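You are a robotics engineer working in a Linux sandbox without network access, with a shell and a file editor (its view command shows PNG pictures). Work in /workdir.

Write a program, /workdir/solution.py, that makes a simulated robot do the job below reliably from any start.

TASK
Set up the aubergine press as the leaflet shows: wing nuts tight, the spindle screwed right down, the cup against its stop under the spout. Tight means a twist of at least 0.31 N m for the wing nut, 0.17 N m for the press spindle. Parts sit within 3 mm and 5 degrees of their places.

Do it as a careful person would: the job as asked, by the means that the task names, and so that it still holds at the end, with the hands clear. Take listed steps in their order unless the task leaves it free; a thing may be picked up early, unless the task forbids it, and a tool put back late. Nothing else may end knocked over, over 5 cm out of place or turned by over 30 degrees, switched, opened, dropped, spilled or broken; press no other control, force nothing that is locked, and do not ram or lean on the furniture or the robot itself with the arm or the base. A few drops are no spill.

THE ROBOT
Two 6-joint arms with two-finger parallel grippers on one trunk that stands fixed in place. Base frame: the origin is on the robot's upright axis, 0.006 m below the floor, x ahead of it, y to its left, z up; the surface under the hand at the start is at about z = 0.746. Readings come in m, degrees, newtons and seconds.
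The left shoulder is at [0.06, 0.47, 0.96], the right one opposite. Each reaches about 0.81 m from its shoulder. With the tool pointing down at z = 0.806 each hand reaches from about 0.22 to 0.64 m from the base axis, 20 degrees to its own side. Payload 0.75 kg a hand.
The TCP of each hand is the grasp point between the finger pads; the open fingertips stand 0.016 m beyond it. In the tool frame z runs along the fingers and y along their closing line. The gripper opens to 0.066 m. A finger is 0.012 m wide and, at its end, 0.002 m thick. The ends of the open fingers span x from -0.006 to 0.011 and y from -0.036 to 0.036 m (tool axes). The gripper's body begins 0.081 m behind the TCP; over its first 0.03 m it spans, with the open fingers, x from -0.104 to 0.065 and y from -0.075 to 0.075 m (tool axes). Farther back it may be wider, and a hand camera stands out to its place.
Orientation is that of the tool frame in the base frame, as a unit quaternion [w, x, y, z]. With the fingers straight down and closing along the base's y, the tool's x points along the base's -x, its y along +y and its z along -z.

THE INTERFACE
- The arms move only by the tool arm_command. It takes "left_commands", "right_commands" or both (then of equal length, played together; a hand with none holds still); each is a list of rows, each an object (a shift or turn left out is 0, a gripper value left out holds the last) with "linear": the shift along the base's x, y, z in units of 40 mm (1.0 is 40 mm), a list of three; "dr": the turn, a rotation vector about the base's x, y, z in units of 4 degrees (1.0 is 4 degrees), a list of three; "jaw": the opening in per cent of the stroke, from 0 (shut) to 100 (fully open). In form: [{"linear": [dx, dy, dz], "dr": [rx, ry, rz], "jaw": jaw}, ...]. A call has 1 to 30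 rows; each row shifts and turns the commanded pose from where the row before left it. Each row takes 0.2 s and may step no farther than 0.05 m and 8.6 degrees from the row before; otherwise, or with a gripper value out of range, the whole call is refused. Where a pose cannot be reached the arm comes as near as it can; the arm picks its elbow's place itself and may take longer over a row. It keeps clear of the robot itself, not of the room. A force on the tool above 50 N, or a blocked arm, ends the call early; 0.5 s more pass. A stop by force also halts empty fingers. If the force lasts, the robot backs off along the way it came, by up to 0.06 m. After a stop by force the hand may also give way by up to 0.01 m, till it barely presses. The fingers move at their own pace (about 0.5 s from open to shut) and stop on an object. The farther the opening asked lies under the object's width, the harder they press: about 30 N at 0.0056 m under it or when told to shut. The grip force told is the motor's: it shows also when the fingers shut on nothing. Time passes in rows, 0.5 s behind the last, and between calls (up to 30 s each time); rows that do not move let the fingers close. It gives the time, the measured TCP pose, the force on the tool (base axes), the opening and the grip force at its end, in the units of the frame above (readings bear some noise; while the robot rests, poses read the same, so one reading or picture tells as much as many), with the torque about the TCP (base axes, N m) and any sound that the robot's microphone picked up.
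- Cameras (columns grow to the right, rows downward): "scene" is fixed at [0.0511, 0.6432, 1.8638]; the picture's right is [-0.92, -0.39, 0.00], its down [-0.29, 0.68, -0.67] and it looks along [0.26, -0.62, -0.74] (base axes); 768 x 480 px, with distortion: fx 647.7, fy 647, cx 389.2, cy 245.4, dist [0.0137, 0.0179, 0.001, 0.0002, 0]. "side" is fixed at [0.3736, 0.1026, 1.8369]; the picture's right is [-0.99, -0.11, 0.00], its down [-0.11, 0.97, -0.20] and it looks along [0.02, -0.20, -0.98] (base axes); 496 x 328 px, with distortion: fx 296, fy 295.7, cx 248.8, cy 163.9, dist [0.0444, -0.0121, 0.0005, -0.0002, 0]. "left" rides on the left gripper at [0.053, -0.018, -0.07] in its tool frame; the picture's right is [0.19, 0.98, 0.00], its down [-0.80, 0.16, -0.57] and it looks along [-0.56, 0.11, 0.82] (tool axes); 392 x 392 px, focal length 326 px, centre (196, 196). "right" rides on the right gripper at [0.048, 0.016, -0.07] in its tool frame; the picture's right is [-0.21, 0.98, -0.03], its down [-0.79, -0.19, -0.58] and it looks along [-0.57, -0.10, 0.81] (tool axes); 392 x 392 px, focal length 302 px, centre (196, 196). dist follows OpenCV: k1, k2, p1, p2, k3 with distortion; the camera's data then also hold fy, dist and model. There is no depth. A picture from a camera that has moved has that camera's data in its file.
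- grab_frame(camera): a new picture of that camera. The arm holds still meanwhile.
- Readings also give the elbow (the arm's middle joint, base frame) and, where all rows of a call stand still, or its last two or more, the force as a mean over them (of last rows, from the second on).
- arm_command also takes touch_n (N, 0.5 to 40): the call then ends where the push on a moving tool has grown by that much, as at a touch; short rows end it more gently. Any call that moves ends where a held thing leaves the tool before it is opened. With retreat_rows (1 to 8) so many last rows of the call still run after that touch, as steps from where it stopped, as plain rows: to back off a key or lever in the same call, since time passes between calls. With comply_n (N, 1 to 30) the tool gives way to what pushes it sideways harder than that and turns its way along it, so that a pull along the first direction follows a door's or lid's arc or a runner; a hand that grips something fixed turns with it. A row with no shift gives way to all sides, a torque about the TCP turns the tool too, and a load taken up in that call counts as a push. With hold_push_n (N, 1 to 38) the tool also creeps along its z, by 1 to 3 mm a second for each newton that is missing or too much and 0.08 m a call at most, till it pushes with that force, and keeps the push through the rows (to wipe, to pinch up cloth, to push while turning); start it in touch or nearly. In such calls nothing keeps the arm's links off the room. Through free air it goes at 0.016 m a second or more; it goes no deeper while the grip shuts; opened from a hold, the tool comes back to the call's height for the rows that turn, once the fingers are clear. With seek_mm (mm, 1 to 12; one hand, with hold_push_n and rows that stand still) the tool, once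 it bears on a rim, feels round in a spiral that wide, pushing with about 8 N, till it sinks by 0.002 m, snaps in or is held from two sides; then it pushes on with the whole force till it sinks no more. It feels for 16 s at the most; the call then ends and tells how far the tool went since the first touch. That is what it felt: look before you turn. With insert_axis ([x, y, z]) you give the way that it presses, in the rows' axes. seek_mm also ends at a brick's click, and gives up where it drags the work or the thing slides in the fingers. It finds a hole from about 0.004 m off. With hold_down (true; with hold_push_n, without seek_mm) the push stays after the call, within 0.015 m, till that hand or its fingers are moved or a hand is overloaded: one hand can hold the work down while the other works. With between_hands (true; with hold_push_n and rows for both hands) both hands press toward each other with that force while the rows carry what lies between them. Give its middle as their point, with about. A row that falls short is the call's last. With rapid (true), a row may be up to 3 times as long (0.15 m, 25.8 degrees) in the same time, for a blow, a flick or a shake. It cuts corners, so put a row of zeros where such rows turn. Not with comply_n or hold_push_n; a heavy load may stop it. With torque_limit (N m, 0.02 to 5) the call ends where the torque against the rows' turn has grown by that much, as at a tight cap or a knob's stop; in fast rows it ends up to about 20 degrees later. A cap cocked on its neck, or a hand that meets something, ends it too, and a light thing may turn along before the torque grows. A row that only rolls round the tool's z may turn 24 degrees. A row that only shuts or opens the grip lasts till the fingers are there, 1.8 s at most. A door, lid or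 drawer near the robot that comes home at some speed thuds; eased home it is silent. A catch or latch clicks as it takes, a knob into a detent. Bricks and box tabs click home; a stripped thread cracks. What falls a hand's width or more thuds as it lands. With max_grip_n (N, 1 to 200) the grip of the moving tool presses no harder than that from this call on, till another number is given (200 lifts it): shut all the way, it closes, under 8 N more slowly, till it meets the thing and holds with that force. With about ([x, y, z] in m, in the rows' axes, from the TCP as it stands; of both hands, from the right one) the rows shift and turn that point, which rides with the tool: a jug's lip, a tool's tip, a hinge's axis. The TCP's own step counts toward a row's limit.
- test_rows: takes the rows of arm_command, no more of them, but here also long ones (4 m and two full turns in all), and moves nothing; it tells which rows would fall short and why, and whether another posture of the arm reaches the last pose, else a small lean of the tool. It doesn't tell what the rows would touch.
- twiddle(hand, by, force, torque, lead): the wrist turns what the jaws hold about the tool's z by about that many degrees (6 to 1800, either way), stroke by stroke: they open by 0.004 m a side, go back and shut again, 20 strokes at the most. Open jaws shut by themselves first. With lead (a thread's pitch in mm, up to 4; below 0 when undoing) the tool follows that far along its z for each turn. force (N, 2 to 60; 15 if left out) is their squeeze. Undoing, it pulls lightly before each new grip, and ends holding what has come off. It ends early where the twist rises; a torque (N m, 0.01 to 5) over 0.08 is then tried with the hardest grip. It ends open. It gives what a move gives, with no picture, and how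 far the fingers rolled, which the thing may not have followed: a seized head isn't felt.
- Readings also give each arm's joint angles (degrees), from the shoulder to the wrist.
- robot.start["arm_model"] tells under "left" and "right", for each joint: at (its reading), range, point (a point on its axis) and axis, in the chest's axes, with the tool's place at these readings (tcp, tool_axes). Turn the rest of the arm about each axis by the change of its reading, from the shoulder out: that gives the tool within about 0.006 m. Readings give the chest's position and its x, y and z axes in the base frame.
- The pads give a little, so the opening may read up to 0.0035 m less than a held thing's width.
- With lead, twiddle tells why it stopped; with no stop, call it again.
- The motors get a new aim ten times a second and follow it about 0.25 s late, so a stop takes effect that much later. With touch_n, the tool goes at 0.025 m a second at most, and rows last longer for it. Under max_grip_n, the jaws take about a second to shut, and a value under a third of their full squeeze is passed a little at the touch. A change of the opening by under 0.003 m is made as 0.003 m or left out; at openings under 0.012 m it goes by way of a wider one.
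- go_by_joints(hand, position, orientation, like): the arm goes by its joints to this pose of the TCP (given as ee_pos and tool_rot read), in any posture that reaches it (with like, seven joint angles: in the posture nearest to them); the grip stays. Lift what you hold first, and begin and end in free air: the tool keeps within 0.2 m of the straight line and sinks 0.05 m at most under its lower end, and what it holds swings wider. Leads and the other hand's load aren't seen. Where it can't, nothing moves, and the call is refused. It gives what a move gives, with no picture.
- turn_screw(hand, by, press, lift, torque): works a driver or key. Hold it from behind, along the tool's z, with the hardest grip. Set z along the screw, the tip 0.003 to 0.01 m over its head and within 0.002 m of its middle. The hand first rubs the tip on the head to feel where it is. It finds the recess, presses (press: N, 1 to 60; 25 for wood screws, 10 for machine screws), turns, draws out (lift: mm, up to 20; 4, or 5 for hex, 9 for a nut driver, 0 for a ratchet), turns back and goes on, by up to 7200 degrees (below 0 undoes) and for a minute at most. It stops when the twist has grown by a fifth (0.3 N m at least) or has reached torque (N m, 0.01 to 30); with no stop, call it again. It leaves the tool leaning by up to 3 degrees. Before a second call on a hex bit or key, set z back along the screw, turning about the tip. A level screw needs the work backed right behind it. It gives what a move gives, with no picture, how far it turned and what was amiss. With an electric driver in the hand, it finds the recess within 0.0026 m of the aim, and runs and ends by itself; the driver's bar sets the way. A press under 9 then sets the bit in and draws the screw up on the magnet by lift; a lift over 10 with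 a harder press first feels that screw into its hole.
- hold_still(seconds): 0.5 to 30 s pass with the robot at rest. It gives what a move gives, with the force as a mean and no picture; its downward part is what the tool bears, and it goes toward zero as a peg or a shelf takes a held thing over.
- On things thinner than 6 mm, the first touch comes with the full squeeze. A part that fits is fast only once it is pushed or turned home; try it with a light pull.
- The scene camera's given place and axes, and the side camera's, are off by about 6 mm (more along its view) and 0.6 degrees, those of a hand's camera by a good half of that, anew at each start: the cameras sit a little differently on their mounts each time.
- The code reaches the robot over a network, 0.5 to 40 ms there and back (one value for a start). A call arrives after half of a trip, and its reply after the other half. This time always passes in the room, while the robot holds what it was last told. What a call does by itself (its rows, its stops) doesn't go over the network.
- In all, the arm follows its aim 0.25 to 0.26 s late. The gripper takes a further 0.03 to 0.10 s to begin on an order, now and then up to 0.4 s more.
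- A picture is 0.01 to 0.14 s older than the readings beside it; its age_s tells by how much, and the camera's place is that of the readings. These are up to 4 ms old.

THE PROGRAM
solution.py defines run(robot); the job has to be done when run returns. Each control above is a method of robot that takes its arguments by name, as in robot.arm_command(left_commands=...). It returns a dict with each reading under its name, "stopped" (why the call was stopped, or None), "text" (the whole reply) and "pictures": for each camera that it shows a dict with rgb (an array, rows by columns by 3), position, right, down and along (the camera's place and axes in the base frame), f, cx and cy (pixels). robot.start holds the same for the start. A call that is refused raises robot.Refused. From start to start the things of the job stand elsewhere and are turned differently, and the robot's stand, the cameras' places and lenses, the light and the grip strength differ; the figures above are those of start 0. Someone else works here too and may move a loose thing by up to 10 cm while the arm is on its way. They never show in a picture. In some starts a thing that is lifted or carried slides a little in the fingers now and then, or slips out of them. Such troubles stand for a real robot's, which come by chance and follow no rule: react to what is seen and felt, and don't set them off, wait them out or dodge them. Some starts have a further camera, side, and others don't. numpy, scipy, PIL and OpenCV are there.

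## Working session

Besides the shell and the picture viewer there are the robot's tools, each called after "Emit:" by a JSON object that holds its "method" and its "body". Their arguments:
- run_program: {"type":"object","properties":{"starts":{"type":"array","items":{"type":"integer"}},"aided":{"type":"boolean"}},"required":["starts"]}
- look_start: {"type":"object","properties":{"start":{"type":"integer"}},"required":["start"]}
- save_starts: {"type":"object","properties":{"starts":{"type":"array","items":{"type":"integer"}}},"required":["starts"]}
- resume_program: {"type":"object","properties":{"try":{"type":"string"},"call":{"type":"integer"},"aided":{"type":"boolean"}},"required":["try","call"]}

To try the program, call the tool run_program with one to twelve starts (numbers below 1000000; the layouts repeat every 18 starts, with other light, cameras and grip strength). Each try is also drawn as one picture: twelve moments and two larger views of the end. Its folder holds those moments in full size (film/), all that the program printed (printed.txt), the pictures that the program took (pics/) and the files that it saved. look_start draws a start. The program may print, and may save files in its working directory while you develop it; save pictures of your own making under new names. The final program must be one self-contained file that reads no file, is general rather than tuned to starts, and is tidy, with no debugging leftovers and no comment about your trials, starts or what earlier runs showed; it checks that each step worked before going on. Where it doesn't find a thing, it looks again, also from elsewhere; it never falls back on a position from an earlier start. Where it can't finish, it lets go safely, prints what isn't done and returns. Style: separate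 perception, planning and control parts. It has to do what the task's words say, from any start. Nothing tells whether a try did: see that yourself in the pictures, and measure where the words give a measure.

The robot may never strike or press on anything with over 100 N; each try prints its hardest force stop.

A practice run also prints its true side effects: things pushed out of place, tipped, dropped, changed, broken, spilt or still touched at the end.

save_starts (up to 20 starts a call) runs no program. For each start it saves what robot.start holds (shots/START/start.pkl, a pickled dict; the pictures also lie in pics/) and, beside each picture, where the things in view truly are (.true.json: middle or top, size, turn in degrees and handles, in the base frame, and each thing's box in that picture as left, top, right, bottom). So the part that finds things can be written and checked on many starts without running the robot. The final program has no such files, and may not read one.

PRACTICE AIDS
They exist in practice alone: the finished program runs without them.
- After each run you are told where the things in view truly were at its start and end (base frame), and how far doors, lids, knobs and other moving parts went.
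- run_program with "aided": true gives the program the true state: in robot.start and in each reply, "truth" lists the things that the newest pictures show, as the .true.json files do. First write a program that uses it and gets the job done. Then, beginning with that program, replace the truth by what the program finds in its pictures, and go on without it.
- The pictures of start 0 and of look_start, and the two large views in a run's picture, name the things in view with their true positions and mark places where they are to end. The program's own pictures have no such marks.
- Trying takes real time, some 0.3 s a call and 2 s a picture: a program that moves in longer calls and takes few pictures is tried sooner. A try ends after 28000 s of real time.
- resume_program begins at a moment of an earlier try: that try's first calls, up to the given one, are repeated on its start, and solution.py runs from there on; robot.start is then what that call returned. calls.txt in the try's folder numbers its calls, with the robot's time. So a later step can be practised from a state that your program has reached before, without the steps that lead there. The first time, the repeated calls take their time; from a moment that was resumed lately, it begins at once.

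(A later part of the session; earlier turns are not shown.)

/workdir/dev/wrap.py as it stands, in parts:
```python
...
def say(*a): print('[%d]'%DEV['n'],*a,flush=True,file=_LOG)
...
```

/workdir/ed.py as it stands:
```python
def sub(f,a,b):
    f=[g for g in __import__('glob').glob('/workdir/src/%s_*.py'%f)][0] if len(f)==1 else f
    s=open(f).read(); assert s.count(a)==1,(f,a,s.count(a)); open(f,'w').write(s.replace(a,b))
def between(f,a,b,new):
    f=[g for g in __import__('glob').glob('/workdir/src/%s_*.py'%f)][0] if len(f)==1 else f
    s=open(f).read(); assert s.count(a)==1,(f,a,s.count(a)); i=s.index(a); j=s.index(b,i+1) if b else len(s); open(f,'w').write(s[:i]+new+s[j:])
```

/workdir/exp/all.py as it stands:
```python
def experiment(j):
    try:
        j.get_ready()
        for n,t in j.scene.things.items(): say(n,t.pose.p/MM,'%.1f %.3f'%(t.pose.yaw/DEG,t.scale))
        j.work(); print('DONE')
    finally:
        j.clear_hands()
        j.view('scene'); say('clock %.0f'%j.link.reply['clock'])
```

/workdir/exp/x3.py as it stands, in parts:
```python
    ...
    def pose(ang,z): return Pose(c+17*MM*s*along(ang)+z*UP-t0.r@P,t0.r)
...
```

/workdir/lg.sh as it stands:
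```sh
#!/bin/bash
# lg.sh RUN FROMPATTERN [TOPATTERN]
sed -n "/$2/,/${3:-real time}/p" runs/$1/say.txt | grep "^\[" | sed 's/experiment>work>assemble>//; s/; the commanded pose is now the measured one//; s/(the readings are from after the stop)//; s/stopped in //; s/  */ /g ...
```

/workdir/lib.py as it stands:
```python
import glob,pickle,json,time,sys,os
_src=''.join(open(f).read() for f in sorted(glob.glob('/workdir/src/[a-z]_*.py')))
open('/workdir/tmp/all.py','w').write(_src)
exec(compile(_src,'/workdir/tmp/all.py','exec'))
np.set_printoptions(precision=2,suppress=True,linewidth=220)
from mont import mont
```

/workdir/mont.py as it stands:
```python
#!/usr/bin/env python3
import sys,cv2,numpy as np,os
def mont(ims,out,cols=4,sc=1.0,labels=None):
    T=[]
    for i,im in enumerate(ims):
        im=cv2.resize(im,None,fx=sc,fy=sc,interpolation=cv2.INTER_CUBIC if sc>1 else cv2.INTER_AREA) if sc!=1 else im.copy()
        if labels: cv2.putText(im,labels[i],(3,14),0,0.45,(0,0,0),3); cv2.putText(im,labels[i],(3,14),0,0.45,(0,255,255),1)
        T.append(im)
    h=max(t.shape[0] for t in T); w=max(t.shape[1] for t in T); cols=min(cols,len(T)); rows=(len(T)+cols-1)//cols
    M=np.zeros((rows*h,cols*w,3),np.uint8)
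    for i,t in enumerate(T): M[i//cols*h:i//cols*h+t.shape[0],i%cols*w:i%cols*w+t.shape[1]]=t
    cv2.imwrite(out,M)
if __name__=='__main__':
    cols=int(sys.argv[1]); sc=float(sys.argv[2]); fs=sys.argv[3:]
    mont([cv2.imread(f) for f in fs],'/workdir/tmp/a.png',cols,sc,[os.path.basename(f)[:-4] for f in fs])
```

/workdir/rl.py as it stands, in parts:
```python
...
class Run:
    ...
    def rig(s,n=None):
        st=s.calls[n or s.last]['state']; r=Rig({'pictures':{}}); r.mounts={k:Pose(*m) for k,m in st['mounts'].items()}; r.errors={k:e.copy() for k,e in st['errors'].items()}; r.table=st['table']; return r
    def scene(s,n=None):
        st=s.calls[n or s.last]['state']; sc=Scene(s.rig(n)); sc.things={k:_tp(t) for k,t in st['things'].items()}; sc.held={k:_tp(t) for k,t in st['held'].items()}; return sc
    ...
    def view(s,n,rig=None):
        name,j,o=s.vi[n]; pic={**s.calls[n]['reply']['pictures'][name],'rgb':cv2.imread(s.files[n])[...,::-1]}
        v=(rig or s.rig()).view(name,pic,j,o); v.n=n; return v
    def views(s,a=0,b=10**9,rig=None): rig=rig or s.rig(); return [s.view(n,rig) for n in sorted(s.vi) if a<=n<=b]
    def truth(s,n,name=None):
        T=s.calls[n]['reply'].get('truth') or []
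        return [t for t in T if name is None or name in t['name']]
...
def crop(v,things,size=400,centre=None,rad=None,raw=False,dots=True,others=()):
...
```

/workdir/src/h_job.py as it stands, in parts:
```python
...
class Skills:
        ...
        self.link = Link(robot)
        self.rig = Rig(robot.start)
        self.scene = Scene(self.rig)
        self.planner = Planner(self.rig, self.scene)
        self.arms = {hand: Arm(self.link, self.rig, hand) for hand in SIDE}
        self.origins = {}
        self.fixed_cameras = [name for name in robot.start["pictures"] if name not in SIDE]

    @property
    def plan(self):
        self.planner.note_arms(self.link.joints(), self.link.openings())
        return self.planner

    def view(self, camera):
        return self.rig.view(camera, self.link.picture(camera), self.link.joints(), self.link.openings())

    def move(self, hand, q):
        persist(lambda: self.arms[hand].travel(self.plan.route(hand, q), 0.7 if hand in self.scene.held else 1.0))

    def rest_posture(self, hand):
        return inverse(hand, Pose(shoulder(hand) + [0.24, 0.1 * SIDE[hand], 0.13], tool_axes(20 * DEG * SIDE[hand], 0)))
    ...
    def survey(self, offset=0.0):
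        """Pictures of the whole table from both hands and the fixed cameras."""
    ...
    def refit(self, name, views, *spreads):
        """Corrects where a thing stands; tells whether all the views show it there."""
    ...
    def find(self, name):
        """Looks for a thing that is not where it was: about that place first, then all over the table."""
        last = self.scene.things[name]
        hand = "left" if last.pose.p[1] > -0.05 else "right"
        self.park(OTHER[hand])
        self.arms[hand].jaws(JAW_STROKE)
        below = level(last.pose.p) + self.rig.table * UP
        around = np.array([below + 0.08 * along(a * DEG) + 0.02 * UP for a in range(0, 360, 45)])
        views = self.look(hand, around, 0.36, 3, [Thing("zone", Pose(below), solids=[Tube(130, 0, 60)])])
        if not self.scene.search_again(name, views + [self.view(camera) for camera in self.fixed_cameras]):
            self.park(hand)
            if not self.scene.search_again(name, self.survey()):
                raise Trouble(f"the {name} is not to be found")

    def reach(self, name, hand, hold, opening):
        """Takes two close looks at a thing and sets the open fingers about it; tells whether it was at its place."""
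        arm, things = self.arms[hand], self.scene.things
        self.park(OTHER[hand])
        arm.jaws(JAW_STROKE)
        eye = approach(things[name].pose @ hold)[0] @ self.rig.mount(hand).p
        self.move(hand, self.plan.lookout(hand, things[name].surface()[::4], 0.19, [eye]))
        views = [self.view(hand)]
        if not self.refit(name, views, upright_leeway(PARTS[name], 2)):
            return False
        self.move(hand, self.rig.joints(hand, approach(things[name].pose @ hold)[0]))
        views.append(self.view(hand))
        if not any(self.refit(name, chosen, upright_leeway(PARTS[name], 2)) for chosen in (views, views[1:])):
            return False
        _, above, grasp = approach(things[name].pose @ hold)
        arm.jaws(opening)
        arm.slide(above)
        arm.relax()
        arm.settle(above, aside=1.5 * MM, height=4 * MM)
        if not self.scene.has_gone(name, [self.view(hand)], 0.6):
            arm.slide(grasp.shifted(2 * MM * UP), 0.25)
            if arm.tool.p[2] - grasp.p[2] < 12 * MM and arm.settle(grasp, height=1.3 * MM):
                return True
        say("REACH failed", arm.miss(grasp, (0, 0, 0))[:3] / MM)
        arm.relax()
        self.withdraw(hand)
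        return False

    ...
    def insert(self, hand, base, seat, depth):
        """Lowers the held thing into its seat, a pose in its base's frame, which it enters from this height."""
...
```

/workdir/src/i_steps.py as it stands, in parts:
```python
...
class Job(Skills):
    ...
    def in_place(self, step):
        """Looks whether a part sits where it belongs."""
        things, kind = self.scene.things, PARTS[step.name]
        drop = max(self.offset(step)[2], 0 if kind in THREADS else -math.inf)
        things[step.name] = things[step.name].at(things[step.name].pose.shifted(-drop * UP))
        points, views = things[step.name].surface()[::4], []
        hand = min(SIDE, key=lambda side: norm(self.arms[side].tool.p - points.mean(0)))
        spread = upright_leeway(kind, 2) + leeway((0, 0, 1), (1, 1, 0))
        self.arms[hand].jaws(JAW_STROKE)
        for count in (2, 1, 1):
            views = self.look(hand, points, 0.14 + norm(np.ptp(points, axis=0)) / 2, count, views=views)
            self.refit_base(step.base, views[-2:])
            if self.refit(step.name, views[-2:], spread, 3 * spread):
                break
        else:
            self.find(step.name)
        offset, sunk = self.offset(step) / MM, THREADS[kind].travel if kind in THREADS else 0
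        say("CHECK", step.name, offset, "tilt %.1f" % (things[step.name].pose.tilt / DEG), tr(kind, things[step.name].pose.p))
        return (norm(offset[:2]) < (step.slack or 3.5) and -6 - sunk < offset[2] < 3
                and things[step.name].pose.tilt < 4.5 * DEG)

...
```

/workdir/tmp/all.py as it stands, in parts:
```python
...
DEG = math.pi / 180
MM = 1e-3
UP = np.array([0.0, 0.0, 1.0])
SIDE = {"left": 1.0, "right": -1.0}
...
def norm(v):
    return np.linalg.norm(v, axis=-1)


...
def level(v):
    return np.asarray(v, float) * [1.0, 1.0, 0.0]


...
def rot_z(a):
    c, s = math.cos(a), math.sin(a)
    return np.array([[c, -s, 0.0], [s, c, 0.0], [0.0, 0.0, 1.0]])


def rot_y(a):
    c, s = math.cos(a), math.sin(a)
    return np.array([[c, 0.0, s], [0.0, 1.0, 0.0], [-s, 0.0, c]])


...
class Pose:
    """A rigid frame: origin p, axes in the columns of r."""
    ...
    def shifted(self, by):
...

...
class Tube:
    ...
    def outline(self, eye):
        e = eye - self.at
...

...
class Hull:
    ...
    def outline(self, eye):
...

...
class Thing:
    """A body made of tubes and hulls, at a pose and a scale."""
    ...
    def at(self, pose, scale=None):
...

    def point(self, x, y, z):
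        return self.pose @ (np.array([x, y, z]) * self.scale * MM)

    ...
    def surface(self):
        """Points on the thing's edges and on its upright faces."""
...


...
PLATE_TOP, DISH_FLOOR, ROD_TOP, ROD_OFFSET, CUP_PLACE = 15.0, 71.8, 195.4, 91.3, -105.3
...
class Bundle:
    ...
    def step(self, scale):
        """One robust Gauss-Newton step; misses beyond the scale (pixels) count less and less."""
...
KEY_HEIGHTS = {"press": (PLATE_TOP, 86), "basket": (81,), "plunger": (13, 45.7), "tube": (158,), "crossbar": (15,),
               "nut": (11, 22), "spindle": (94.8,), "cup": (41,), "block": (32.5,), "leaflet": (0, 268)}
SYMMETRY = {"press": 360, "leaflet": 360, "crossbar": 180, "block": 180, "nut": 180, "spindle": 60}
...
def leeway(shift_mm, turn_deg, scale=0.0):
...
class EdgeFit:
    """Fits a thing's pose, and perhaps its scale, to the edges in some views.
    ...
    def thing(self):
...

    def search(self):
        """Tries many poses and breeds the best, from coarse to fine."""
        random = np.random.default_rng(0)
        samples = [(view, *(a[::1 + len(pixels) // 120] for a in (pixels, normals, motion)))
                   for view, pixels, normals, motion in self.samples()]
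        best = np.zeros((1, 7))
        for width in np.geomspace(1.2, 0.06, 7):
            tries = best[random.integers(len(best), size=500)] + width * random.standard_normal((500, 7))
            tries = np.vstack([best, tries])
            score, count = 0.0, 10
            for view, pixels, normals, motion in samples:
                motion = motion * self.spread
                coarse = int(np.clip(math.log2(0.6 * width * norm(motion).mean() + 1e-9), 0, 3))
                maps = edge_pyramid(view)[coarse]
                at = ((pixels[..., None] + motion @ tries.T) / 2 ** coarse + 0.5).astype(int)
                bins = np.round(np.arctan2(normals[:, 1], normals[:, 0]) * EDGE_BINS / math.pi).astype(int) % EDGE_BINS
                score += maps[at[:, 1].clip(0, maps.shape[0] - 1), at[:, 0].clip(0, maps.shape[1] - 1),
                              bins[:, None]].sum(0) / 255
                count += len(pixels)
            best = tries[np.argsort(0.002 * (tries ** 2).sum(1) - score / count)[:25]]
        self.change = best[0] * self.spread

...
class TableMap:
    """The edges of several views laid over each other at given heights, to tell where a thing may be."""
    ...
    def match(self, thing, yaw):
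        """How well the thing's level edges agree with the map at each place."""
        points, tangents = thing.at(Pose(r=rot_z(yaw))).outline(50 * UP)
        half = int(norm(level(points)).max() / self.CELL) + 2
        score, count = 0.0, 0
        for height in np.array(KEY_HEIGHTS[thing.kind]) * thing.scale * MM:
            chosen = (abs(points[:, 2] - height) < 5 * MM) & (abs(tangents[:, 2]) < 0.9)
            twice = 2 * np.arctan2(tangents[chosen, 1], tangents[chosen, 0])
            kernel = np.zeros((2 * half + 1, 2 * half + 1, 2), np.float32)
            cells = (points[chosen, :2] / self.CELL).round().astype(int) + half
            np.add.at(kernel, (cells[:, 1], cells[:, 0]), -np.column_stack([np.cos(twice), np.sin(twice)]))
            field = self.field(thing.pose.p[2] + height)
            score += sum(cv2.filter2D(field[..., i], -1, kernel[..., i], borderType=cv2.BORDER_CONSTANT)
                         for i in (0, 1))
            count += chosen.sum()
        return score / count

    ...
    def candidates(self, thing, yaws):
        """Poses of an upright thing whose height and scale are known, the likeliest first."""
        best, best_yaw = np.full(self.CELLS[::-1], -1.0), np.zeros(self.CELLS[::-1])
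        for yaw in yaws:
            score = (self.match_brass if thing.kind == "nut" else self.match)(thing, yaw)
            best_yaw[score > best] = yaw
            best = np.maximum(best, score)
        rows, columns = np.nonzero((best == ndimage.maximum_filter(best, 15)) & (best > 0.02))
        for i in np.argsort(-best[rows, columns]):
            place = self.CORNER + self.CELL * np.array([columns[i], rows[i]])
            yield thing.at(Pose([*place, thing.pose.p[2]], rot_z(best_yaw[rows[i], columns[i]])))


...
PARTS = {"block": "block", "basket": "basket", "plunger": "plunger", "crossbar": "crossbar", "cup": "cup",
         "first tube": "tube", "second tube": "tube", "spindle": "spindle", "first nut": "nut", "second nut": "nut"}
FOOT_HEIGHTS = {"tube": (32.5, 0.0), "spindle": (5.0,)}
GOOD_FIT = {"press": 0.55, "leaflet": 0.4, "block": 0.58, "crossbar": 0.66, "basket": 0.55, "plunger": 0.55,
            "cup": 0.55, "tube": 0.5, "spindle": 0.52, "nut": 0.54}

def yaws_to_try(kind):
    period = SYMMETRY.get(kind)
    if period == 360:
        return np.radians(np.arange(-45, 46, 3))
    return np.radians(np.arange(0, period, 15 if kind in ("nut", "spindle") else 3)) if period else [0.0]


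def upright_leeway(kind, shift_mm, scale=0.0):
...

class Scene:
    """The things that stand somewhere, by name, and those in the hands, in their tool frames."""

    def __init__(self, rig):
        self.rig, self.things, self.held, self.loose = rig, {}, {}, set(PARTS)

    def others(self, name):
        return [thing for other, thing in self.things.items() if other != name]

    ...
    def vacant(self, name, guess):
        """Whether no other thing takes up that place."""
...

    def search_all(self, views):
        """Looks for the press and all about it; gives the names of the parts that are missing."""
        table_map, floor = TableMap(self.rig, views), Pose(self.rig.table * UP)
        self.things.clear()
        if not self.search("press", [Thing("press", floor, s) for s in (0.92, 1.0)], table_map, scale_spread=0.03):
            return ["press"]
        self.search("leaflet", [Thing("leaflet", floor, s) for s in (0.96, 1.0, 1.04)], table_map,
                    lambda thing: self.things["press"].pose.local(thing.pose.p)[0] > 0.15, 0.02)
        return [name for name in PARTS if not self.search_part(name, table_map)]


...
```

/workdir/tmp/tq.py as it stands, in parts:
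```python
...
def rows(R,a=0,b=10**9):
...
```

```bash
cd /workdir && cat > tmp/x.py <<'E'
from rl import *
ims=[]
for i in range(8):
    R=Run(f'034_start{i}'); n=max(k for k in R.vi if R.vi[k][0]=='scene'); v=R.view(n)
    ims+=crop(v,[],400,centre=np.array([0.52,-0.28,0.76]),rad=0.3)
    print(i,[l.split()[2:] for l in open(R.d+'/say.txt') if 'DROPPED' in l],[(t['name'][-4:],t['centre'],t['tilt'],t['yaw']) for t in R.truth(n) if 'tube' in t['name'] or 'spindle' in t['name']])
mont(ims,'tmp/a.png',4)
print(R.truth(n,'tube'))
E
./py tmp/x.py
```

```text
0 [['first', 'tube', 'row', '9'], ['second', 'tube', 'row', '2'], ['spindle', 'row', '6']] [('tube', [0.444, -0.336, 0.776], 75, 69.0), ('tube', [0.515, -0.437, 0.858], 0, 4.0), ('ndle', [0.543, -0.375, 0.763], 76, -177.0)]
1 [['first', 'tube', 'row', '5'], ['second', 'tube', 'row', '10'], ['spindle', 'row', '4']] [('tube', [0.496, -0.171, 0.758], 90, -113.0), ('tube', [0.549, -0.147, 0.758], 90, 52.0), ('ndle', [0.348, -0.503, 0.765], 76, 71.0)]
2 [['first', 'tube', 'row', '9'], ['second', 'tube', 'row', '4'], ['spindle', 'row', '7']] [('tube', [0.454, -0.212, 0.759], 84, 82.0), ('tube', [0.541, -0.159, 0.776], 96, -169.0), ('ndle', [0.251, -0.39, 0.758], 76, 83.0)]
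3 [['first', 'tube', 'row', '2'], ['second', 'tube', 'row', '2']] [('tube', [0.54, -0.276, 0.844], 0, 108.0), ('tube', [0.547, -0.354, 0.844], 0, 115.0), ('ndle', [0.558, -0.405, 0.786], 0, 75.0)]
4 [['first', 'tube', 'row', '5'], ['second', 'tube', 'row', '7'], ['spindle', 'row', '2']] [('tube', [0.62, -0.267, 0.82], 0, 177.0), ('tube', [0.575, -0.289, 0.82], 0, 161.0), ('ndle', [0.605, -0.489, 0.795], 3, -144.0)]
5 [['first', 'tube', 'row', '2'], ['second', 'tube', 'row', '5'], ['spindle', 'row', '7']] [('tube', [0.552, -0.219, 0.826], 0, -147.0), ('tube', [0.43, -0.295, 0.756], 90, 70.0), ('ndle', [0.399, -0.537, 0.763], 76, 3.0)]
6 [['first', 'tube', 'row', '2'], ['second', 'tube', 'row', '4'], ['spindle', 'row', '2']] [('tube', [0.708, -0.134, 0.746], 90, 107.0), ('tube', [0.746, -0.247, 0.746], 90, 71.0), ('ndle', [0.642, -0.374, 0.79], 0, 67.0)]
7 [['first', 'tube', 'row', '4'], ['second', 'tube', 'row', '10'], ['spindle', 'row', '5']] [('tube', [0.597, -0.202, 0.83], 0, -161.0), ('tube', [0.525, -0.272, 0.752], 90, -155.0), ('ndle', [0.56, -0.41, 0.792], 6, 56.0)]
[{'name': 'spacer tube', 'centre': [0.597, -0.202, 0.83], 'size': [0.019, 0.019, 0.144], 'yaw': -161.0, 'tilt': 0, 'foot_top_z': [0.758, 0.902]}, {'name': 'spacer tube', 'centre': [0.525, -0.272, 0.752], 'size': [0.019, 0.019, 0.144], 'yaw': -155.0, 'tilt': 90, 'foot_top_z': [0.739, 0.764]}]
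```

View /workdir/tmp/a.png

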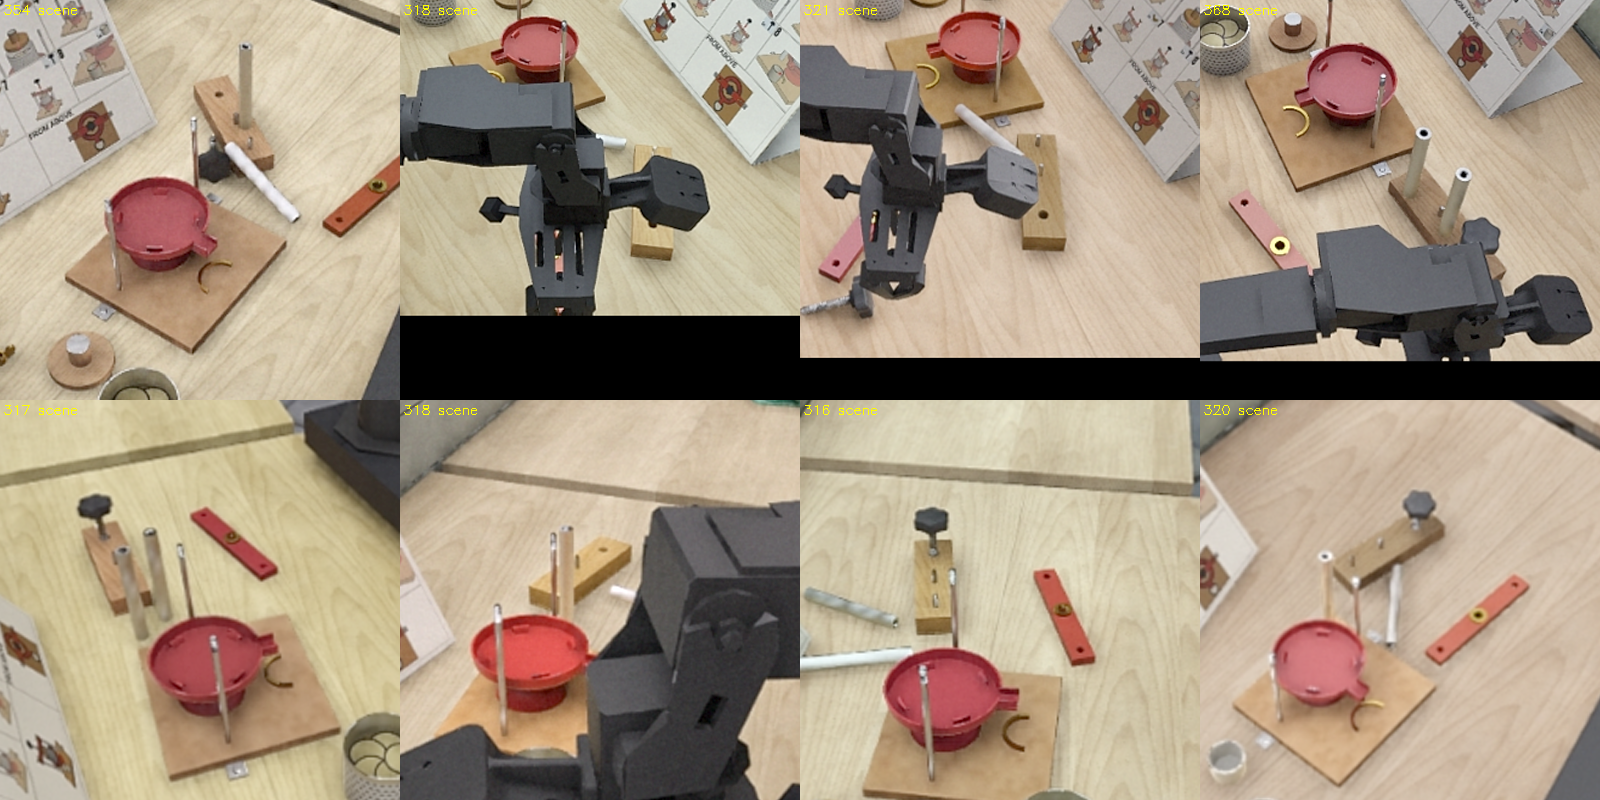

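```bash
cd /workdir && ./lg.sh 034_start3 "DATA second" | cut -c1-200 | head -40
```

```text
[231] DATA second tube [171, 173, 175] [178, 179, 181, 183, 185, 187, 189, 191, 193, 195, 197, 199, 201, 203, 207, 209, 211, 213, 215, 217, 219, 221, 223, 225, 227, 229] [ 537.7 -279.65 885.18]
[232] TRUE [0.54, -0.276, 0.844] yaw 108.0 tilt 0 z [0.765, 0.922] ; [0.546, -0.355, 0.844] yaw 124.0 tilt 0 z [0.765, 0.922]
[232] LEG spindle right 0.43 lean 39 cant 0 ((0, 0, 87), 30)
[235] fit#90 spindle [235] q0.63 n69 d [-0.99 0.19 0.63] [-0. -0. -1.84]
[238] fit#91 spindle [235, 238] q0.61 n104 d [-0.3 -0.69 0.18] [-0. -0. 1.89]
[243] fit#92 spindle [243] q0.44 n35 d [-0.53 0.86 0.5 ] [-0. -0. -0.35]
[244] REACH failed [-10.15 -1.81 -28.72]
[256] fit#93 block [250, 252, 254, 255, 256] q0.84 n711 d [0.22 0.02 0.24] [-0. -0. -0.04]
[256] fit#94 basket [250, 252, 254, 255, 256] q0.83 n392 d [-0.68 -1.06 -0.07] [ 0. -0. -0.]
[256] fit#95 plunger [250, 252, 254, 255, 256] q0.88 n268 d [-0.27 -0.17 0.12] [-0. -0. -0.]
[256] fit#96 crossbar [250, 252, 254, 255, 256] q0.34 n492 d [ 5.21 -0.74 -0.1 ] [ 0. -0. 1.69]
[256] fit#97 cup [250, 252, 254, 255, 256] q0.83 n438 d [-0.7 -1.41 -0.16] [-0. -0. 0.]
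[256] fit#98 tube [250, 252, 254, 255, 256] q0.00 n0 d [0. 0. 0.] [0. 0. 0.]
[256] fit#99 tube [250, 252, 254, 255, 256] q0.00 n0 d [0. 0. 0.] [0. 0. 0.]
[256] fit#100 nut [250, 252, 254, 255, 256] q0.71 n275 d [ 0.35 0.13 -0.01] [0. 0. 6.89]
[256] fit#101 nut [250, 252, 254, 255, 256] q0.60 n291 d [ 1.78 -1.67 0.05] [ 0. 0. -3.04]
[256] fit#102 crossbar [250, 252, 254, 255, 256] q0.42 n514 d [-1.83 2.12 0.44] [-0. 0. -1.54]
[256] fit#103 crossbar [250, 252, 254, 255, 256] q0.43 n514 d [2.86 0.76 0.52] [-0. -0. 1.39]
[256] fit#104 crossbar [250, 252, 254, 255, 256] q0.42 n514 d [4.53 0.95 0.48] [-0. -0. 1.32]
[256] fit#105 crossbar [250, 252, 254, 255, 256] q0.44 n513 d [2.63 1.44 0.51] [-0. -0. 1.33]
[256] fit#106 spindle [250, 252, 254, 255, 256] q0.81 n233 d [ 0.53 -0.09 0.27] [-0. 0. -0.4]
[256] fit#107 spindle [250, 252, 254, 255, 256] q0.41 n130 d [ 0.77 -1.4 -0.02] [-0. -0. 1.81]
[256] fit#108 spindle [250, 252, 254, 255, 256] q0.57 n75 d [ 0.49 -1.22 0.02] [ 0. 0. -0.92]
[256] fit#109 spindle [250, 252, 254, 255, 256] q0.27 n11 d [ 1.96 -5.43 -0.01] [0. 0. 0.66]
[256] LEG spindle right 0.43 lean 39 cant 0 ((0, 0, 87), 30)
[259] fit#110 spindle [259] q0.70 n72 d [-2.05 0.91 0.73] [-0. 0. 2.38]
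[262] fit#111 spindle [259, 262] q0.66 n106 d [-0.08 -0.5 0.14] [-0. 0. -1.26]
[266] fit#112 spindle [266] q0.45 n34 d [-0.49 0.48 0.44] [ 0. -0. -0.7]
[267] REACH failed [ -9.98 -1.56 -28.35]
[279] fit#113 block [273, 275, 277, 278, 279] q0.85 n713 d [ 0.28 -0.15 0.29] [-0. -0. -0.03]
[279] fit#114 basket [273, 275, 277, 278, 279] q0.83 n392 d [-0.89 -1.02 -0.06] [ 0. -0. -0.]
[279] fit#115 plunger [273, 275, 277, 278, 279] q0.88 n268 d [-0.28 -0.17 0.12] [-0. -0. -0.]
[279] fit#116 crossbar [273, 275, 277, 278, 279] q0.36 n487 d [ 6.42 -0.52 0.04] [-0. 0. -0.55]
[279] fit#117 cup [273, 275, 277, 278, 279] q0.84 n438 d [-0.52 -1.48 -0.16] [-0. -0. 0.]
[279] fit#118 tube [273, 275, 277, 278, 279] q0.00 n0 d [0. 0. 0.] [0. 0. 0.]
[279] fit#119 tube [273, 275, 277, 278, 279] q0.00 n0 d [0. 0. 0.] [0. 0. 0.]
[279] fit#120 nut [273, 275, 277, 278, 279] q0.71 n276 d [ 0.52 0.12 -0. ] [0. 0. 6.49]
[279] fit#121 nut [273, 275, 277, 278, 279] q0.60 n288 d [ 1.32 -1.07 0.08] [ 0. 0. -5.67]
[279] fit#122 crossbar [273, 275, 277, 278, 279] q0.44 n513 d [0.69 1.54 0.49] [-0. -0. 1.45]
[279] fit#123 crossbar [273, 275, 277, 278, 279] q0.34 n475 d [ 1.83 0.53 -0.35] [ 0. 0. -1.92]
```

```bash
cd /workdir && cat lib.py | head -20 && cat > tmp/e.py <<'E'
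import sys; sys.path.insert(0,'/workdir')
from ed import *
sub('d','''        points, tangents = thing.at(Pose(r=rot_z(yaw))).outline(50 * UP)
        half = int(norm(level(points)).max() / self.CELL) + 2
        score, count = 0.0, 0
        for height in np.array(KEY_HEIGHTS[thing.kind]) * thing.scale * MM:
''','''        points, tangents = thing.at(Pose(r=rot_z(yaw) @ thing.pose.r)).outline(50 * UP)
        half = int(norm(level(points)).max() / self.CELL) + 2
        heights, score, count = np.array(KEY_HEIGHTS[thing.kind]) * thing.scale * MM, 0.0, 0
        for height in np.unique(points[:, 2].round(2)) if thing.fallen else heights:
''')
sub('d','''        """Poses of an upright thing whose height and scale are known, the likeliest first."""''','''        """Poses of a thing whose height, tilt and scale are known, the likeliest first."""''')
sub('d','''rot_z(best_yaw[rows[i], columns[i]])))''','''rot_z(best_yaw[rows[i], columns[i]]) @ thing.pose.r))''')
sub('b','''    def point(self, x, y, z):''','''    @property
    def fallen(self):
        return self.pose.tilt > 20 * DEG

    def point(self, x, y, z):''')
E
python3 tmp/e.py; cat > tmp/fd.py <<'E'
from rl import *
import re,time
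def cases(pat='034*'):
    for d in sorted(glob.glob('runs/'+pat)):
        R=Run(os.path.basename(d))
        for l in open(d+'/say.txt'):
            m=re.match(r'\[(\d+)\] DATA (.*?) (\[.*?\]) (\[.*?\])',l)
            if m:
                n,name,V,W=int(m[1]),m[2],eval(m[3]),eval(m[4])
                T=[t for t in R.truth(n+1,PARTS[name])]
                yield R,n,name,V,W,T
def mid(t): return t.point(0,0,79 if t.kind=='tube' else 47.4)
E
cat > tmp/x.py <<'E'
from tmp.fd import *
np.set_printoptions(precision=2,suppress=True,linewidth=250)
TIL={"tube": (90, 80, 70), "spindle": (76, 92, 110)}
for R,n,name,V,W,T in cases(sys.argv[1]):
    if name=='first tube' or not any(t['tilt']>20 for t in T): continue
    sc=R.scene(n); sc.things.pop('real bar'); rig=sc.rig; views=[R.view(k,rig) for k in V+W]
    tm=TableMap(rig,views); kind=PARTS[name]; s=sc.things['press'].scale
    print('==',R.d[-7:],name,[(t['centre'],t['tilt']) for t in T])
    for tilt in TIL[kind]:
        t0=time.time()
        th=Thing(kind,Pose(r=rot_y(tilt*DEG)@rot_z(30*DEG)),s); th=th.at(th.pose.shifted((rig.table-th.surface()[:,2].min())*UP))
        C=list(itertools.islice((c for c in tm.candidates(th,np.radians(np.arange(0,360,5))) if sc.vacant(name,c)),5)); t1=time.time()
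        out=[]
        for c in C:
            f=EdgeFit(rig,c,views,leeway((5,5,5),(4,4,3)),sc.others(name))
            e0=min(norm(mid(c)-t['centre']) for t in T)/MM; e=min(norm(mid(f.thing)-t['centre']) for t in T)/MM
            out.append('%3.0f>%3.0f q%.2f n%d t%.0f'%(e0,e,f.quality,f.count,f.thing.pose.tilt/DEG))
        print('  ',tilt,' | '.join(out),'%.0fs %.0fs'%(t1-t0,time.time()-t1),flush=True)
E
(timeout 560 ./py tmp/x.py '034_start[0-1]' > tmp/o1.txt 2>&1 &  timeout 560 ./py tmp/x.py '034_start[2-7]' > tmp/o2.txt 2>&1; wait); cat tmp/o1.txt tmp/o2.txt
```

```text
import glob,pickle,json,time,sys,os
_src=''.join(open(f).read() for f in sorted(glob.glob('/workdir/src/[a-z]_*.py')))
open('/workdir/tmp/all.py','w').write(_src)
exec(compile(_src,'/workdir/tmp/all.py','exec'))
np.set_printoptions(precision=2,suppress=True,linewidth=220)
from mont import mont
== _start0 spindle [([0.543, -0.375, 0.763], 76)]
   76   2>  3 q0.58 n810 t75 | 359>360 q0.35 n572 t71 | 390>385 q0.43 n848 t72 |  54> 57 q0.44 n1034 t75 | 165>165 q0.38 n646 t74 13s 1s
   92  94> 90 q0.34 n1094 t90 | 164>161 q0.46 n867 t106 | 240>241 q0.34 n866 t94 |  63> 65 q0.33 n1193 t91 | 310>308 q0.30 n801 t92 9s 1s
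   110  50> 59 q0.37 n1266 t108 |  77> 80 q0.38 n1177 t107 | 171>161 q0.44 n898 t113 |  93> 92 q0.39 n1050 t108 | 999>1000 q0.35 n125 t106 14s 1s
== _start1 second tube [([0.496, -0.171, 0.758], 90), ([0.549, -0.147, 0.758], 90)]
   90   3>  3 q0.75 n1067 t91 |   4>  3 q0.75 n1067 t89 |   3>  3 q0.73 n1258 t90 |   3>  3 q0.73 n1258 t90 |  23> 25 q0.42 n1033 t91 7s 1s
   80  12>  3 q0.75 n1068 t89 |  14>  3 q0.74 n1259 t90 |  13>  3 q0.75 n1068 t91 | 128>140 q0.68 n245 t91 |  13>  3 q0.73 n1259 t90 10s 1s
   70  25> 21 q0.49 n1251 t75 |  25>  5 q0.68 n1079 t88 |  25>  9 q0.50 n1063 t83 | 175>176 q0.48 n556 t72 |  26> 11 q0.45 n1260 t83 14s 1s
== _start1 spindle [([0.348, -0.503, 0.765], 76)]
   76   5>  4 q0.72 n341 t78 | 369>369 q0.52 n771 t87 | 490>493 q0.43 n1692 t86 | 739>746 q0.46 n2013 t87 |  78> 93 q0.39 n351 t69 11s 1s
   92   7>  4 q0.72 n376 t80 |  24> 23 q0.51 n314 t95 | 372>374 q0.39 n577 t95 | 367>369 q0.52 n784 t91 |  18>  3 q0.70 n360 t80 8s 1s
   110  21> 17 q0.48 n456 t110 | 703>712 q0.52 n1141 t115 | 680>679 q0.45 n1284 t107 | 363>362 q0.36 n1336 t109 | 564>571 q0.48 n1057 t129 10s 1s
== _start2 second tube [([0.455, -0.207, 0.76], 84), ([0.541, -0.159, 0.776], 96)]
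   90   9>  1 q0.80 n1040 t96 |   8>  1 q0.80 n1040 t84 |  13>  1 q0.80 n1040 t84 |  13> 16 q0.44 n1006 t90 |  21> 13 q0.51 n799 t89 7s 1s
   80   6>  1 q0.80 n1040 t84 |  13>  9 q0.73 n923 t88 |   6>  1 q0.81 n1041 t96 |  12>  0 q0.86 n1201 t84 | 242>240 q0.39 n756 t89 9s 1s
   70   7>  0 q0.87 n1194 t84 |  11> 11 q0.61 n936 t79 |  19> 11 q0.59 n771 t86 |  24>  1 q0.80 n1040 t84 | 250>244 q0.42 n849 t77 12s 1s
== _start2 spindle [([0.251, -0.39, 0.758], 76)]
   76 319>313 q0.40 n1608 t77 |   1>  1 q0.67 n335 t76 |  28> 28 q0.54 n362 t87 | 362>374 q0.34 n940 t78 | 349>350 q0.34 n835 t76 13s 1s
   92 238>236 q0.46 n738 t89 |  10>  6 q0.59 n360 t86 | 320>319 q0.32 n1620 t93 |  29> 29 q0.53 n337 t91 | 415>416 q0.35 n863 t90 9s 1s
   110 240>239 q0.36 n868 t105 | 390>393 q0.40 n1068 t104 | 411>418 q0.37 n1158 t115 | 665>676 q0.56 n870 t116 | 359>358 q0.32 n1291 t108 14s 1s
== _start5 second tube [([0.552, -0.219, 0.826], 0), ([0.43, -0.295, 0.756], 90)]
   90   5>  5 q0.76 n705 t90 |   5>  5 q0.76 n706 t90 |   7>  5 q0.76 n705 t90 |   8>  5 q0.76 n705 t90 |  92> 97 q0.60 n959 t92 6s 1s
   80  15>  5 q0.76 n706 t90 |  15>  5 q0.76 n705 t90 |  19>  5 q0.76 n705 t90 |  16>  5 q0.76 n706 t90 |  41> 36 q0.46 n828 t90 10s 1s
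   70  29>  6 q0.76 n705 t90 |  27>  6 q0.60 n726 t86 |  31> 12 q0.49 n697 t82 |  35> 35 q0.38 n677 t70 |  33>  6 q0.71 n711 t88 13s 1s
== _start5 spindle [([0.399, -0.537, 0.763], 76)]
   76 243>244 q0.39 n1251 t78 | 267>265 q0.44 n427 t82 |   7>  6 q0.65 n539 t77 | 294>292 q0.38 n820 t75 | 392>404 q0.35 n351 t77 13s 1s
   92 242>243 q0.39 n1274 t92 | 266>266 q0.35 n506 t91 | 484>485 q0.46 n625 t98 |  11>  8 q0.54 n553 t93 | 544>548 q0.39 n681 t94 10s 1s
   110 239>242 q0.35 n1226 t117 | 309>305 q0.41 n1096 t108 |  27> 14 q0.48 n535 t113 | 628>632 q0.46 n1130 t114 |  23> 15 q0.46 n539 t114 13s 1s
== _start6 second tube [([0.595, -0.234, 0.848], 0), ([0.746, -0.247, 0.746], 90)]
   90   4>  3 q0.76 n1492 t90 |   4>  3 q0.76 n1492 t90 | 189>192 q0.31 n678 t89 | 189>192 q0.31 n668 t92 | 452>451 q0.39 n581 t91 6s 1s
   80 347>351 q0.50 n619 t82 | 142>139 q0.40 n708 t89 | 325>326 q0.85 n320 t90 | 102>123 q0.74 n649 t91 | 346>347 q0.49 n626 t82 9s 1s
   70 356>358 q0.53 n581 t76 | 340>351 q0.51 n630 t82 | 350>356 q0.48 n505 t72 | 529>531 q0.51 n279 t79 | 282>283 q0.44 n726 t76 12s 1s
== _start7 second tube [([0.597, -0.202, 0.83], 0), ([0.525, -0.272, 0.752], 90)]
   90   1>  2 q0.77 n1271 t90 |   1>  2 q0.77 n1272 t91 |  10>  2 q0.77 n1273 t91 |  13> 13 q0.43 n1041 t87 |  16>  2 q0.77 n1272 t90 6s 1s
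   80  12>  2 q0.77 n1272 t89 |  12>  2 q0.77 n1273 t90 |  47> 38 q0.54 n996 t88 | 175>194 q0.68 n620 t86 | 719>721 q0.44 n231 t80 7s 1s
   70  25>  5 q0.65 n1234 t85 |  24>  3 q0.66 n1293 t87 | 611>608 q0.44 n348 t74 | 809>812 q0.54 n156 t73 | 702>703 q0.46 n249 t69 15s 1s
```

```bash
cd /workdir && cat > tmp/e.py <<'E'
import sys; sys.path.insert(0,'/workdir')
from ed import *
between('e','FOOT_HEIGHTS =','GOOD_FIT =','''# How a part may rest, as a rule and after a fall: the height of what bears it (mm) and its tilt (degrees).
RESTS = {"tube": ((32.5, 0), (0, 0)), "spindle": ((5, 0),)}
FALLS = {"tube": ((0, 90), (0, 76), (PLATE_TOP, 86)), "spindle": ((0, 76), (0, 94), (0, 112), (PLATE_TOP, 76))}
''')
between('e','def yaws_to_try','class Scene','''def yaws_to_try(thing):
    period = SYMMETRY.get(thing.kind)
    if thing.fallen:
        return np.radians(np.arange(0, 360, 5))
    if period == 360:
        return np.radians(np.arange(-45, 46, 3))
    return np.radians(np.arange(0, period, 15 if thing.kind in ("nut", "spindle") else 3)) if period else [0.0]


def resting_leeway(thing, shift_mm, scale=0.0):
    if thing.fallen:
        return leeway((shift_mm,) * 3, (shift_mm,) * 3)
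    turn = 0 if thing.kind not in SYMMETRY else 8 if thing.kind in ("nut", "spindle") else 2
    return leeway((shift_mm, shift_mm, 0.6), (0.7 * (thing.kind == "tube"),) * 2 + (turn,), scale)


''')
sub('e','''        self.rig, self.things, self.held, self.loose = rig, {}, {}, set(PARTS)
''','''        self.rig, self.things, self.held, self.loose = rig, {}, {}, set(PARTS)
        self.first_views = []
''')
between('e','    def search(self','    def search_all','''    def candidates(self, name, guesses, table_map, count, allowed=lambda thing: True):
        """The likeliest places on the table for a thing that rests, and is as large, as one of the guesses."""
        for guess in guesses:
            found = table_map.candidates(guess, yaws_to_try(guess))
            yield from itertools.islice((thing for thing in found if allowed(thing) and self.vacant(name, thing)), count)

    def search(self, name, guesses, table_map, allowed=lambda thing: True, scale_spread=0.0):
        """Looks all over the table for an upright thing; tells whether it was found."""
        fits = [self.fit(name, candidate, table_map.views, resting_leeway(candidate, 4, scale_spread))
                for candidate in self.candidates(name, guesses, table_map, 4, allowed)]
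        best = max(filter(None, fits), key=lambda fit: fit.quality * fit.count ** 0.1, default=None)
        if best:
            self.things[name] = best.thing
        return bool(best)

    def guesses(self, name, rests):
        part = Thing(PARTS[name], Pose(), self.things["press"].scale)
        return [part.resting(self.rig.table + height * part.scale * MM, tilt * DEG) for height, tilt in rests]

    def search_part(self, name, table_map):
        return self.search(name, self.guesses(name, RESTS.get(PARTS[name], [(0, 0)])), table_map)

    def search_dropped(self, name, table_map):
        """Looks for a part however it may have landed, by edges that the first pictures of the table don't have."""
        guesses, best = self.guesses(name, ((0, 0), (PLATE_TOP, 0), *FALLS.get(PARTS[name], ()))), (0.2, None)
        for candidate in self.candidates(name, guesses, table_map, 8):
            fit = self.fit(name, candidate, table_map.views, leeway((5, 5, 5), (4, 4, 4)))
            fit = fit and self.fit(name, fit.thing, table_map.views, leeway((2, 2, 2), (2, 2, 2)))
            if fit:
                before = EdgeFit(self.rig, fit.thing, self.first_views, resting_leeway(fit.thing, 0.2), fit.others)
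                say("dropped?", fit.thing.point(0, 0, 79 if fit.thing.kind == "tube" else 47) / MM, "tilt %.0f q%.2f n%d before %.2f" % (fit.thing.pose.tilt / DEG, fit.quality, fit.count, before.quality))
                best = max(best, (fit.quality - max(before.quality, 0.3), fit.thing), key=lambda option: option[0])
        if best[1]:
            self.things[name] = best[1]
        return bool(best[1])

    def has_gone(self, name, views, share=0.85):
        """Whether the views show the thing's place well, but not the thing."""
        fit = EdgeFit(self.rig, self.things[name], views, resting_leeway(self.things[name], 2), self.others(name))
        return fit.count > 100 and fit.quality < share * GOOD_FIT[PARTS[name]]

    def search_again(self, name, views, thorough=False):
        """Looks for a thing that has moved, and for the loose things that moved with it; tells whether it was found."""
        names = [other for other in PARTS if other == name or other in self.loose and self.has_gone(other, views)]
        last, table_map = {other: self.things.pop(other) for other in names}, TableMap(self.rig, views)
        missing = [other for other in names if not self.search_part(other, table_map)]
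        missing = [other for other in missing if not (thorough and self.search_dropped(other, table_map))]
        self.things.update({other: last[other] for other in missing})
        return name not in missing

''')
sub('e','''        self.things.clear()
''','''        self.things.clear()
        self.first_views = views
''')
sub('b','''    @property
    def fallen(self):''','''    def resting(self, floor, tilt):
        """The thing at this tilt, with its lowest point at this height."""
        tilted = self.at(Pose(r=rot_y(tilt) @ rot_z(30 * DEG * (tilt > 0))))
        return tilted.at(tilted.pose.shifted((floor - tilted.surface()[:, 2].min()) * UP))

    @property
    def fallen(self):''')
sub('h','''if not self.scene.search_again(name, self.survey()):''','''if not self.scene.search_again(name, self.survey(), thorough=True):''')
sub('h','''        views = [self.view(hand)]
        if not self.refit(name, views, upright_leeway(PARTS[name], 2)):''','''        views, spread = [self.view(hand)], resting_leeway(things[name], 2)
        if not self.refit(name, views, spread):''')
sub('h','''self.refit(name, chosen, upright_leeway(PARTS[name], 2))''','''self.refit(name, chosen, spread)''')
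sub('i','''upright_leeway(kind, 2)''','''resting_leeway(things[step.name], 2)''')
E
python3 tmp/e.py; grep -n "upright_leeway\|FOOT_H" src/*.py; cat > tmp/x.py <<'E'
from tmp.fd import *
import lib
np.set_printoptions(precision=0,suppress=True,linewidth=250)
LOG=[]
lib.say=lambda *a: LOG.append(a)
for R,n,name,V,W,T in cases(sys.argv[1]):
    sc=R.scene(n); sc.things.pop('real bar'); rig=sc.rig; sc.first_views=R.views(0,60,rig)
    kind=PARTS[name]; LOG.clear()
    if name=='first tube': prev={}
    sc.things.update(prev)
    print('==',R.d[-7:],name,[(t['centre'],t['tilt']) for t in T]); t0=time.time()
    fixed=[R.view(k,rig) for k in W if R.vi[k][0] not in SIDE]
    a=sc.search_again(name,[R.view(k,rig) for k in V]+fixed)
    b=a or sc.search_again(name,[R.view(k,rig) for k in W],True)
    th=prev[name]=sc.things[name]
    print('   local',a,'found',b,mid(th)/MM,'tilt %.0f err %.0f'%(th.pose.tilt/DEG,min(norm(mid(th)-t['centre']) for t in T)/MM),'%.0f s'%(time.time()-t0))
    L=[(min(norm(l[1]*MM-t['centre']) for t in T)/MM,l[2]) for l in LOG]
    key=lambda x:-(float(x[1].split()[2][1:])-max(0.3,float(x[1].split()[-1])))
    print('      true',sorted([x for x in L if x[0]<9],key=key)[:1],'false',[('%.0f'%x[0],x[1]) for x in sorted([x for x in L if x[0]>=9],key=key)[:2]],flush=True)
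E
(timeout 1500 ./py tmp/x.py '034_start[0-2]' > tmp/o1.txt 2>&1 &  timeout 1500 ./py tmp/x.py '034_start[4-7]' > tmp/o2.txt 2>&1; wait); cat tmp/o1.txt tmp/o2.txt
```

```text
== _start0 first tube [([0.5, -0.376, 0.858], 0), ([0.516, -0.437, 0.858], 0)]
   local True found True [ 501. -379.  857.] tilt 0 err 3 1 s
      true [] false []
== _start0 second tube [([0.499, -0.373, 0.858], 0), ([0.516, -0.437, 0.858], 0)]
   local True found True [ 516. -440.  857.] tilt 0 err 3 1 s
      true [] false []
== _start0 spindle [([0.543, -0.375, 0.763], 76)]
   local True found True [392. 108. 798.] tilt 0 err 507 2 s
      true [] false []
== _start1 first tube [([0.496, -0.171, 0.758], 90), ([0.608, -0.285, 0.854], 0)]
   local True found True [ 427. -323.  822.] tilt 0 err 179 1 s
      true [] false []
== _start1 second tube [([0.496, -0.171, 0.758], 90), ([0.549, -0.147, 0.758], 90)]
   local True found True [ 433. -321.  853.] tilt 1 err 188 1 s
      true [] false []
== _start1 spindle [([0.348, -0.503, 0.765], 76)]
   local False found True [ 351. -504.  766.] tilt 79 err 4 120 s
      true [(np.float64(3.16500345469068), 'tilt 79 q0.74 n373 before 0.25')] false [('365', 'tilt 90 q0.73 n841 before 0.13'), ('365', 'tilt 90 q0.72 n842 before 0.13')]
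== _start2 first tube [([0.541, -0.219, 0.82], 0), ([0.579, -0.283, 0.853], 0)]
   local True found True [ 541. -218.  821.] tilt 0 err 1 1 s
      true [] false []
== _start2 second tube [([0.455, -0.207, 0.76], 84), ([0.541, -0.159, 0.776], 96)]
   local False found True [ 541. -158.  776.] tilt 96 err 1 66 s
      true [(np.float64(1.000986417874786), 'tilt 96 q0.88 n711 before 0.23')] false [('168', 'tilt 92 q0.80 n416 before 0.79'), ('168', 'tilt 92 q0.80 n416 before 0.79')]
== _start2 spindle [([0.251, -0.39, 0.758], 76)]
   local False found True [ 251. -389.  758.] tilt 77 err 1 59 s
      true [(np.float64(1.5218848274292847), 'tilt 76 q0.68 n335 before 0.17')] false [('28', 'tilt 87 q0.57 n320 before 0.28'), ('28', 'tilt 88 q0.54 n326 before 0.28')]
== _start4 first tube [([0.62, -0.267, 0.82], 0), ([0.606, -0.385, 0.852], 0)]
   local True found True [ 618. -269.  820.] tilt 0 err 3 1 s
      true [] false []
== _start4 second tube [([0.62, -0.267, 0.82], 0), ([0.575, -0.289, 0.82], 0)]
   local True found True [ 573. -290.  819.] tilt 0 err 3 1 s
      true [] false []
== _start4 spindle [([0.605, -0.489, 0.795], 3)]
   local True found True [ 604. -492.  793.] tilt 0 err 4 1 s
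      true [] false []
== _start5 first tube [([0.572, -0.28, 0.858], 0), ([0.545, -0.331, 0.858], 0)]
   local True found True [ 550. -329.  858.] tilt 0 err 5 1 s
      true [] false []
== _start5 second tube [([0.552, -0.219, 0.826], 0), ([0.43, -0.295, 0.756], 90)]
   local True found True [ 336. -253.  825.] tilt 1 err 124 1 s
      true [] false []
== _start5 spindle [([0.399, -0.537, 0.763], 76)]
   local True found True [467. 206. 798.] tilt 0 err 747 2 s
      true [] false []
== _start6 first tube [([0.595, -0.234, 0.848], 0), ([0.639, -0.277, 0.848], 0)]
   local True found True [ 592. -235.  848.] tilt 0 err 3 1 s
      true [] false []
== _start6 second tube [([0.595, -0.234, 0.848], 0), ([0.746, -0.247, 0.746], 90)]
   local False found True [ 743. -248.  746.] tilt 90 err 3 38 s
      true [(np.float64(2.863748188711964), 'tilt 90 q0.79 n1151 before 0.17')] false [('123', 'tilt 91 q0.76 n545 before 0.74'), ('335', 'tilt 81 q0.53 n641 before 0.51')]
== _start6 spindle [([0.642, -0.374, 0.79], 0)]
   local True found True [ 640. -375.  790.] tilt 0 err 2 2 s
      true [] false []
== _start7 first tube [([0.604, -0.284, 0.845], 0), ([0.577, -0.333, 0.845], 0)]
   local True found True [ 579. -333.  844.] tilt 0 err 3 1 s
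      true [] false []
== _start7 second tube [([0.597, -0.202, 0.83], 0), ([0.525, -0.272, 0.752], 90)]
   local False found True [ 526. -273.  750.] tilt 91 err 3 67 s
      true [(np.float64(1.6818591593175432), 'tilt 0 q0.81 n1145 before 0.18')] false [('20', 'tilt 89 q0.57 n906 before 0.18'), ('20', 'tilt 89 q0.57 n906 before 0.18')]
== _start7 spindle [([0.56, -0.41, 0.792], 6)]
   local True found True [ 559. -409.  790.] tilt 0 err 3 1 s
      true [] false []
```

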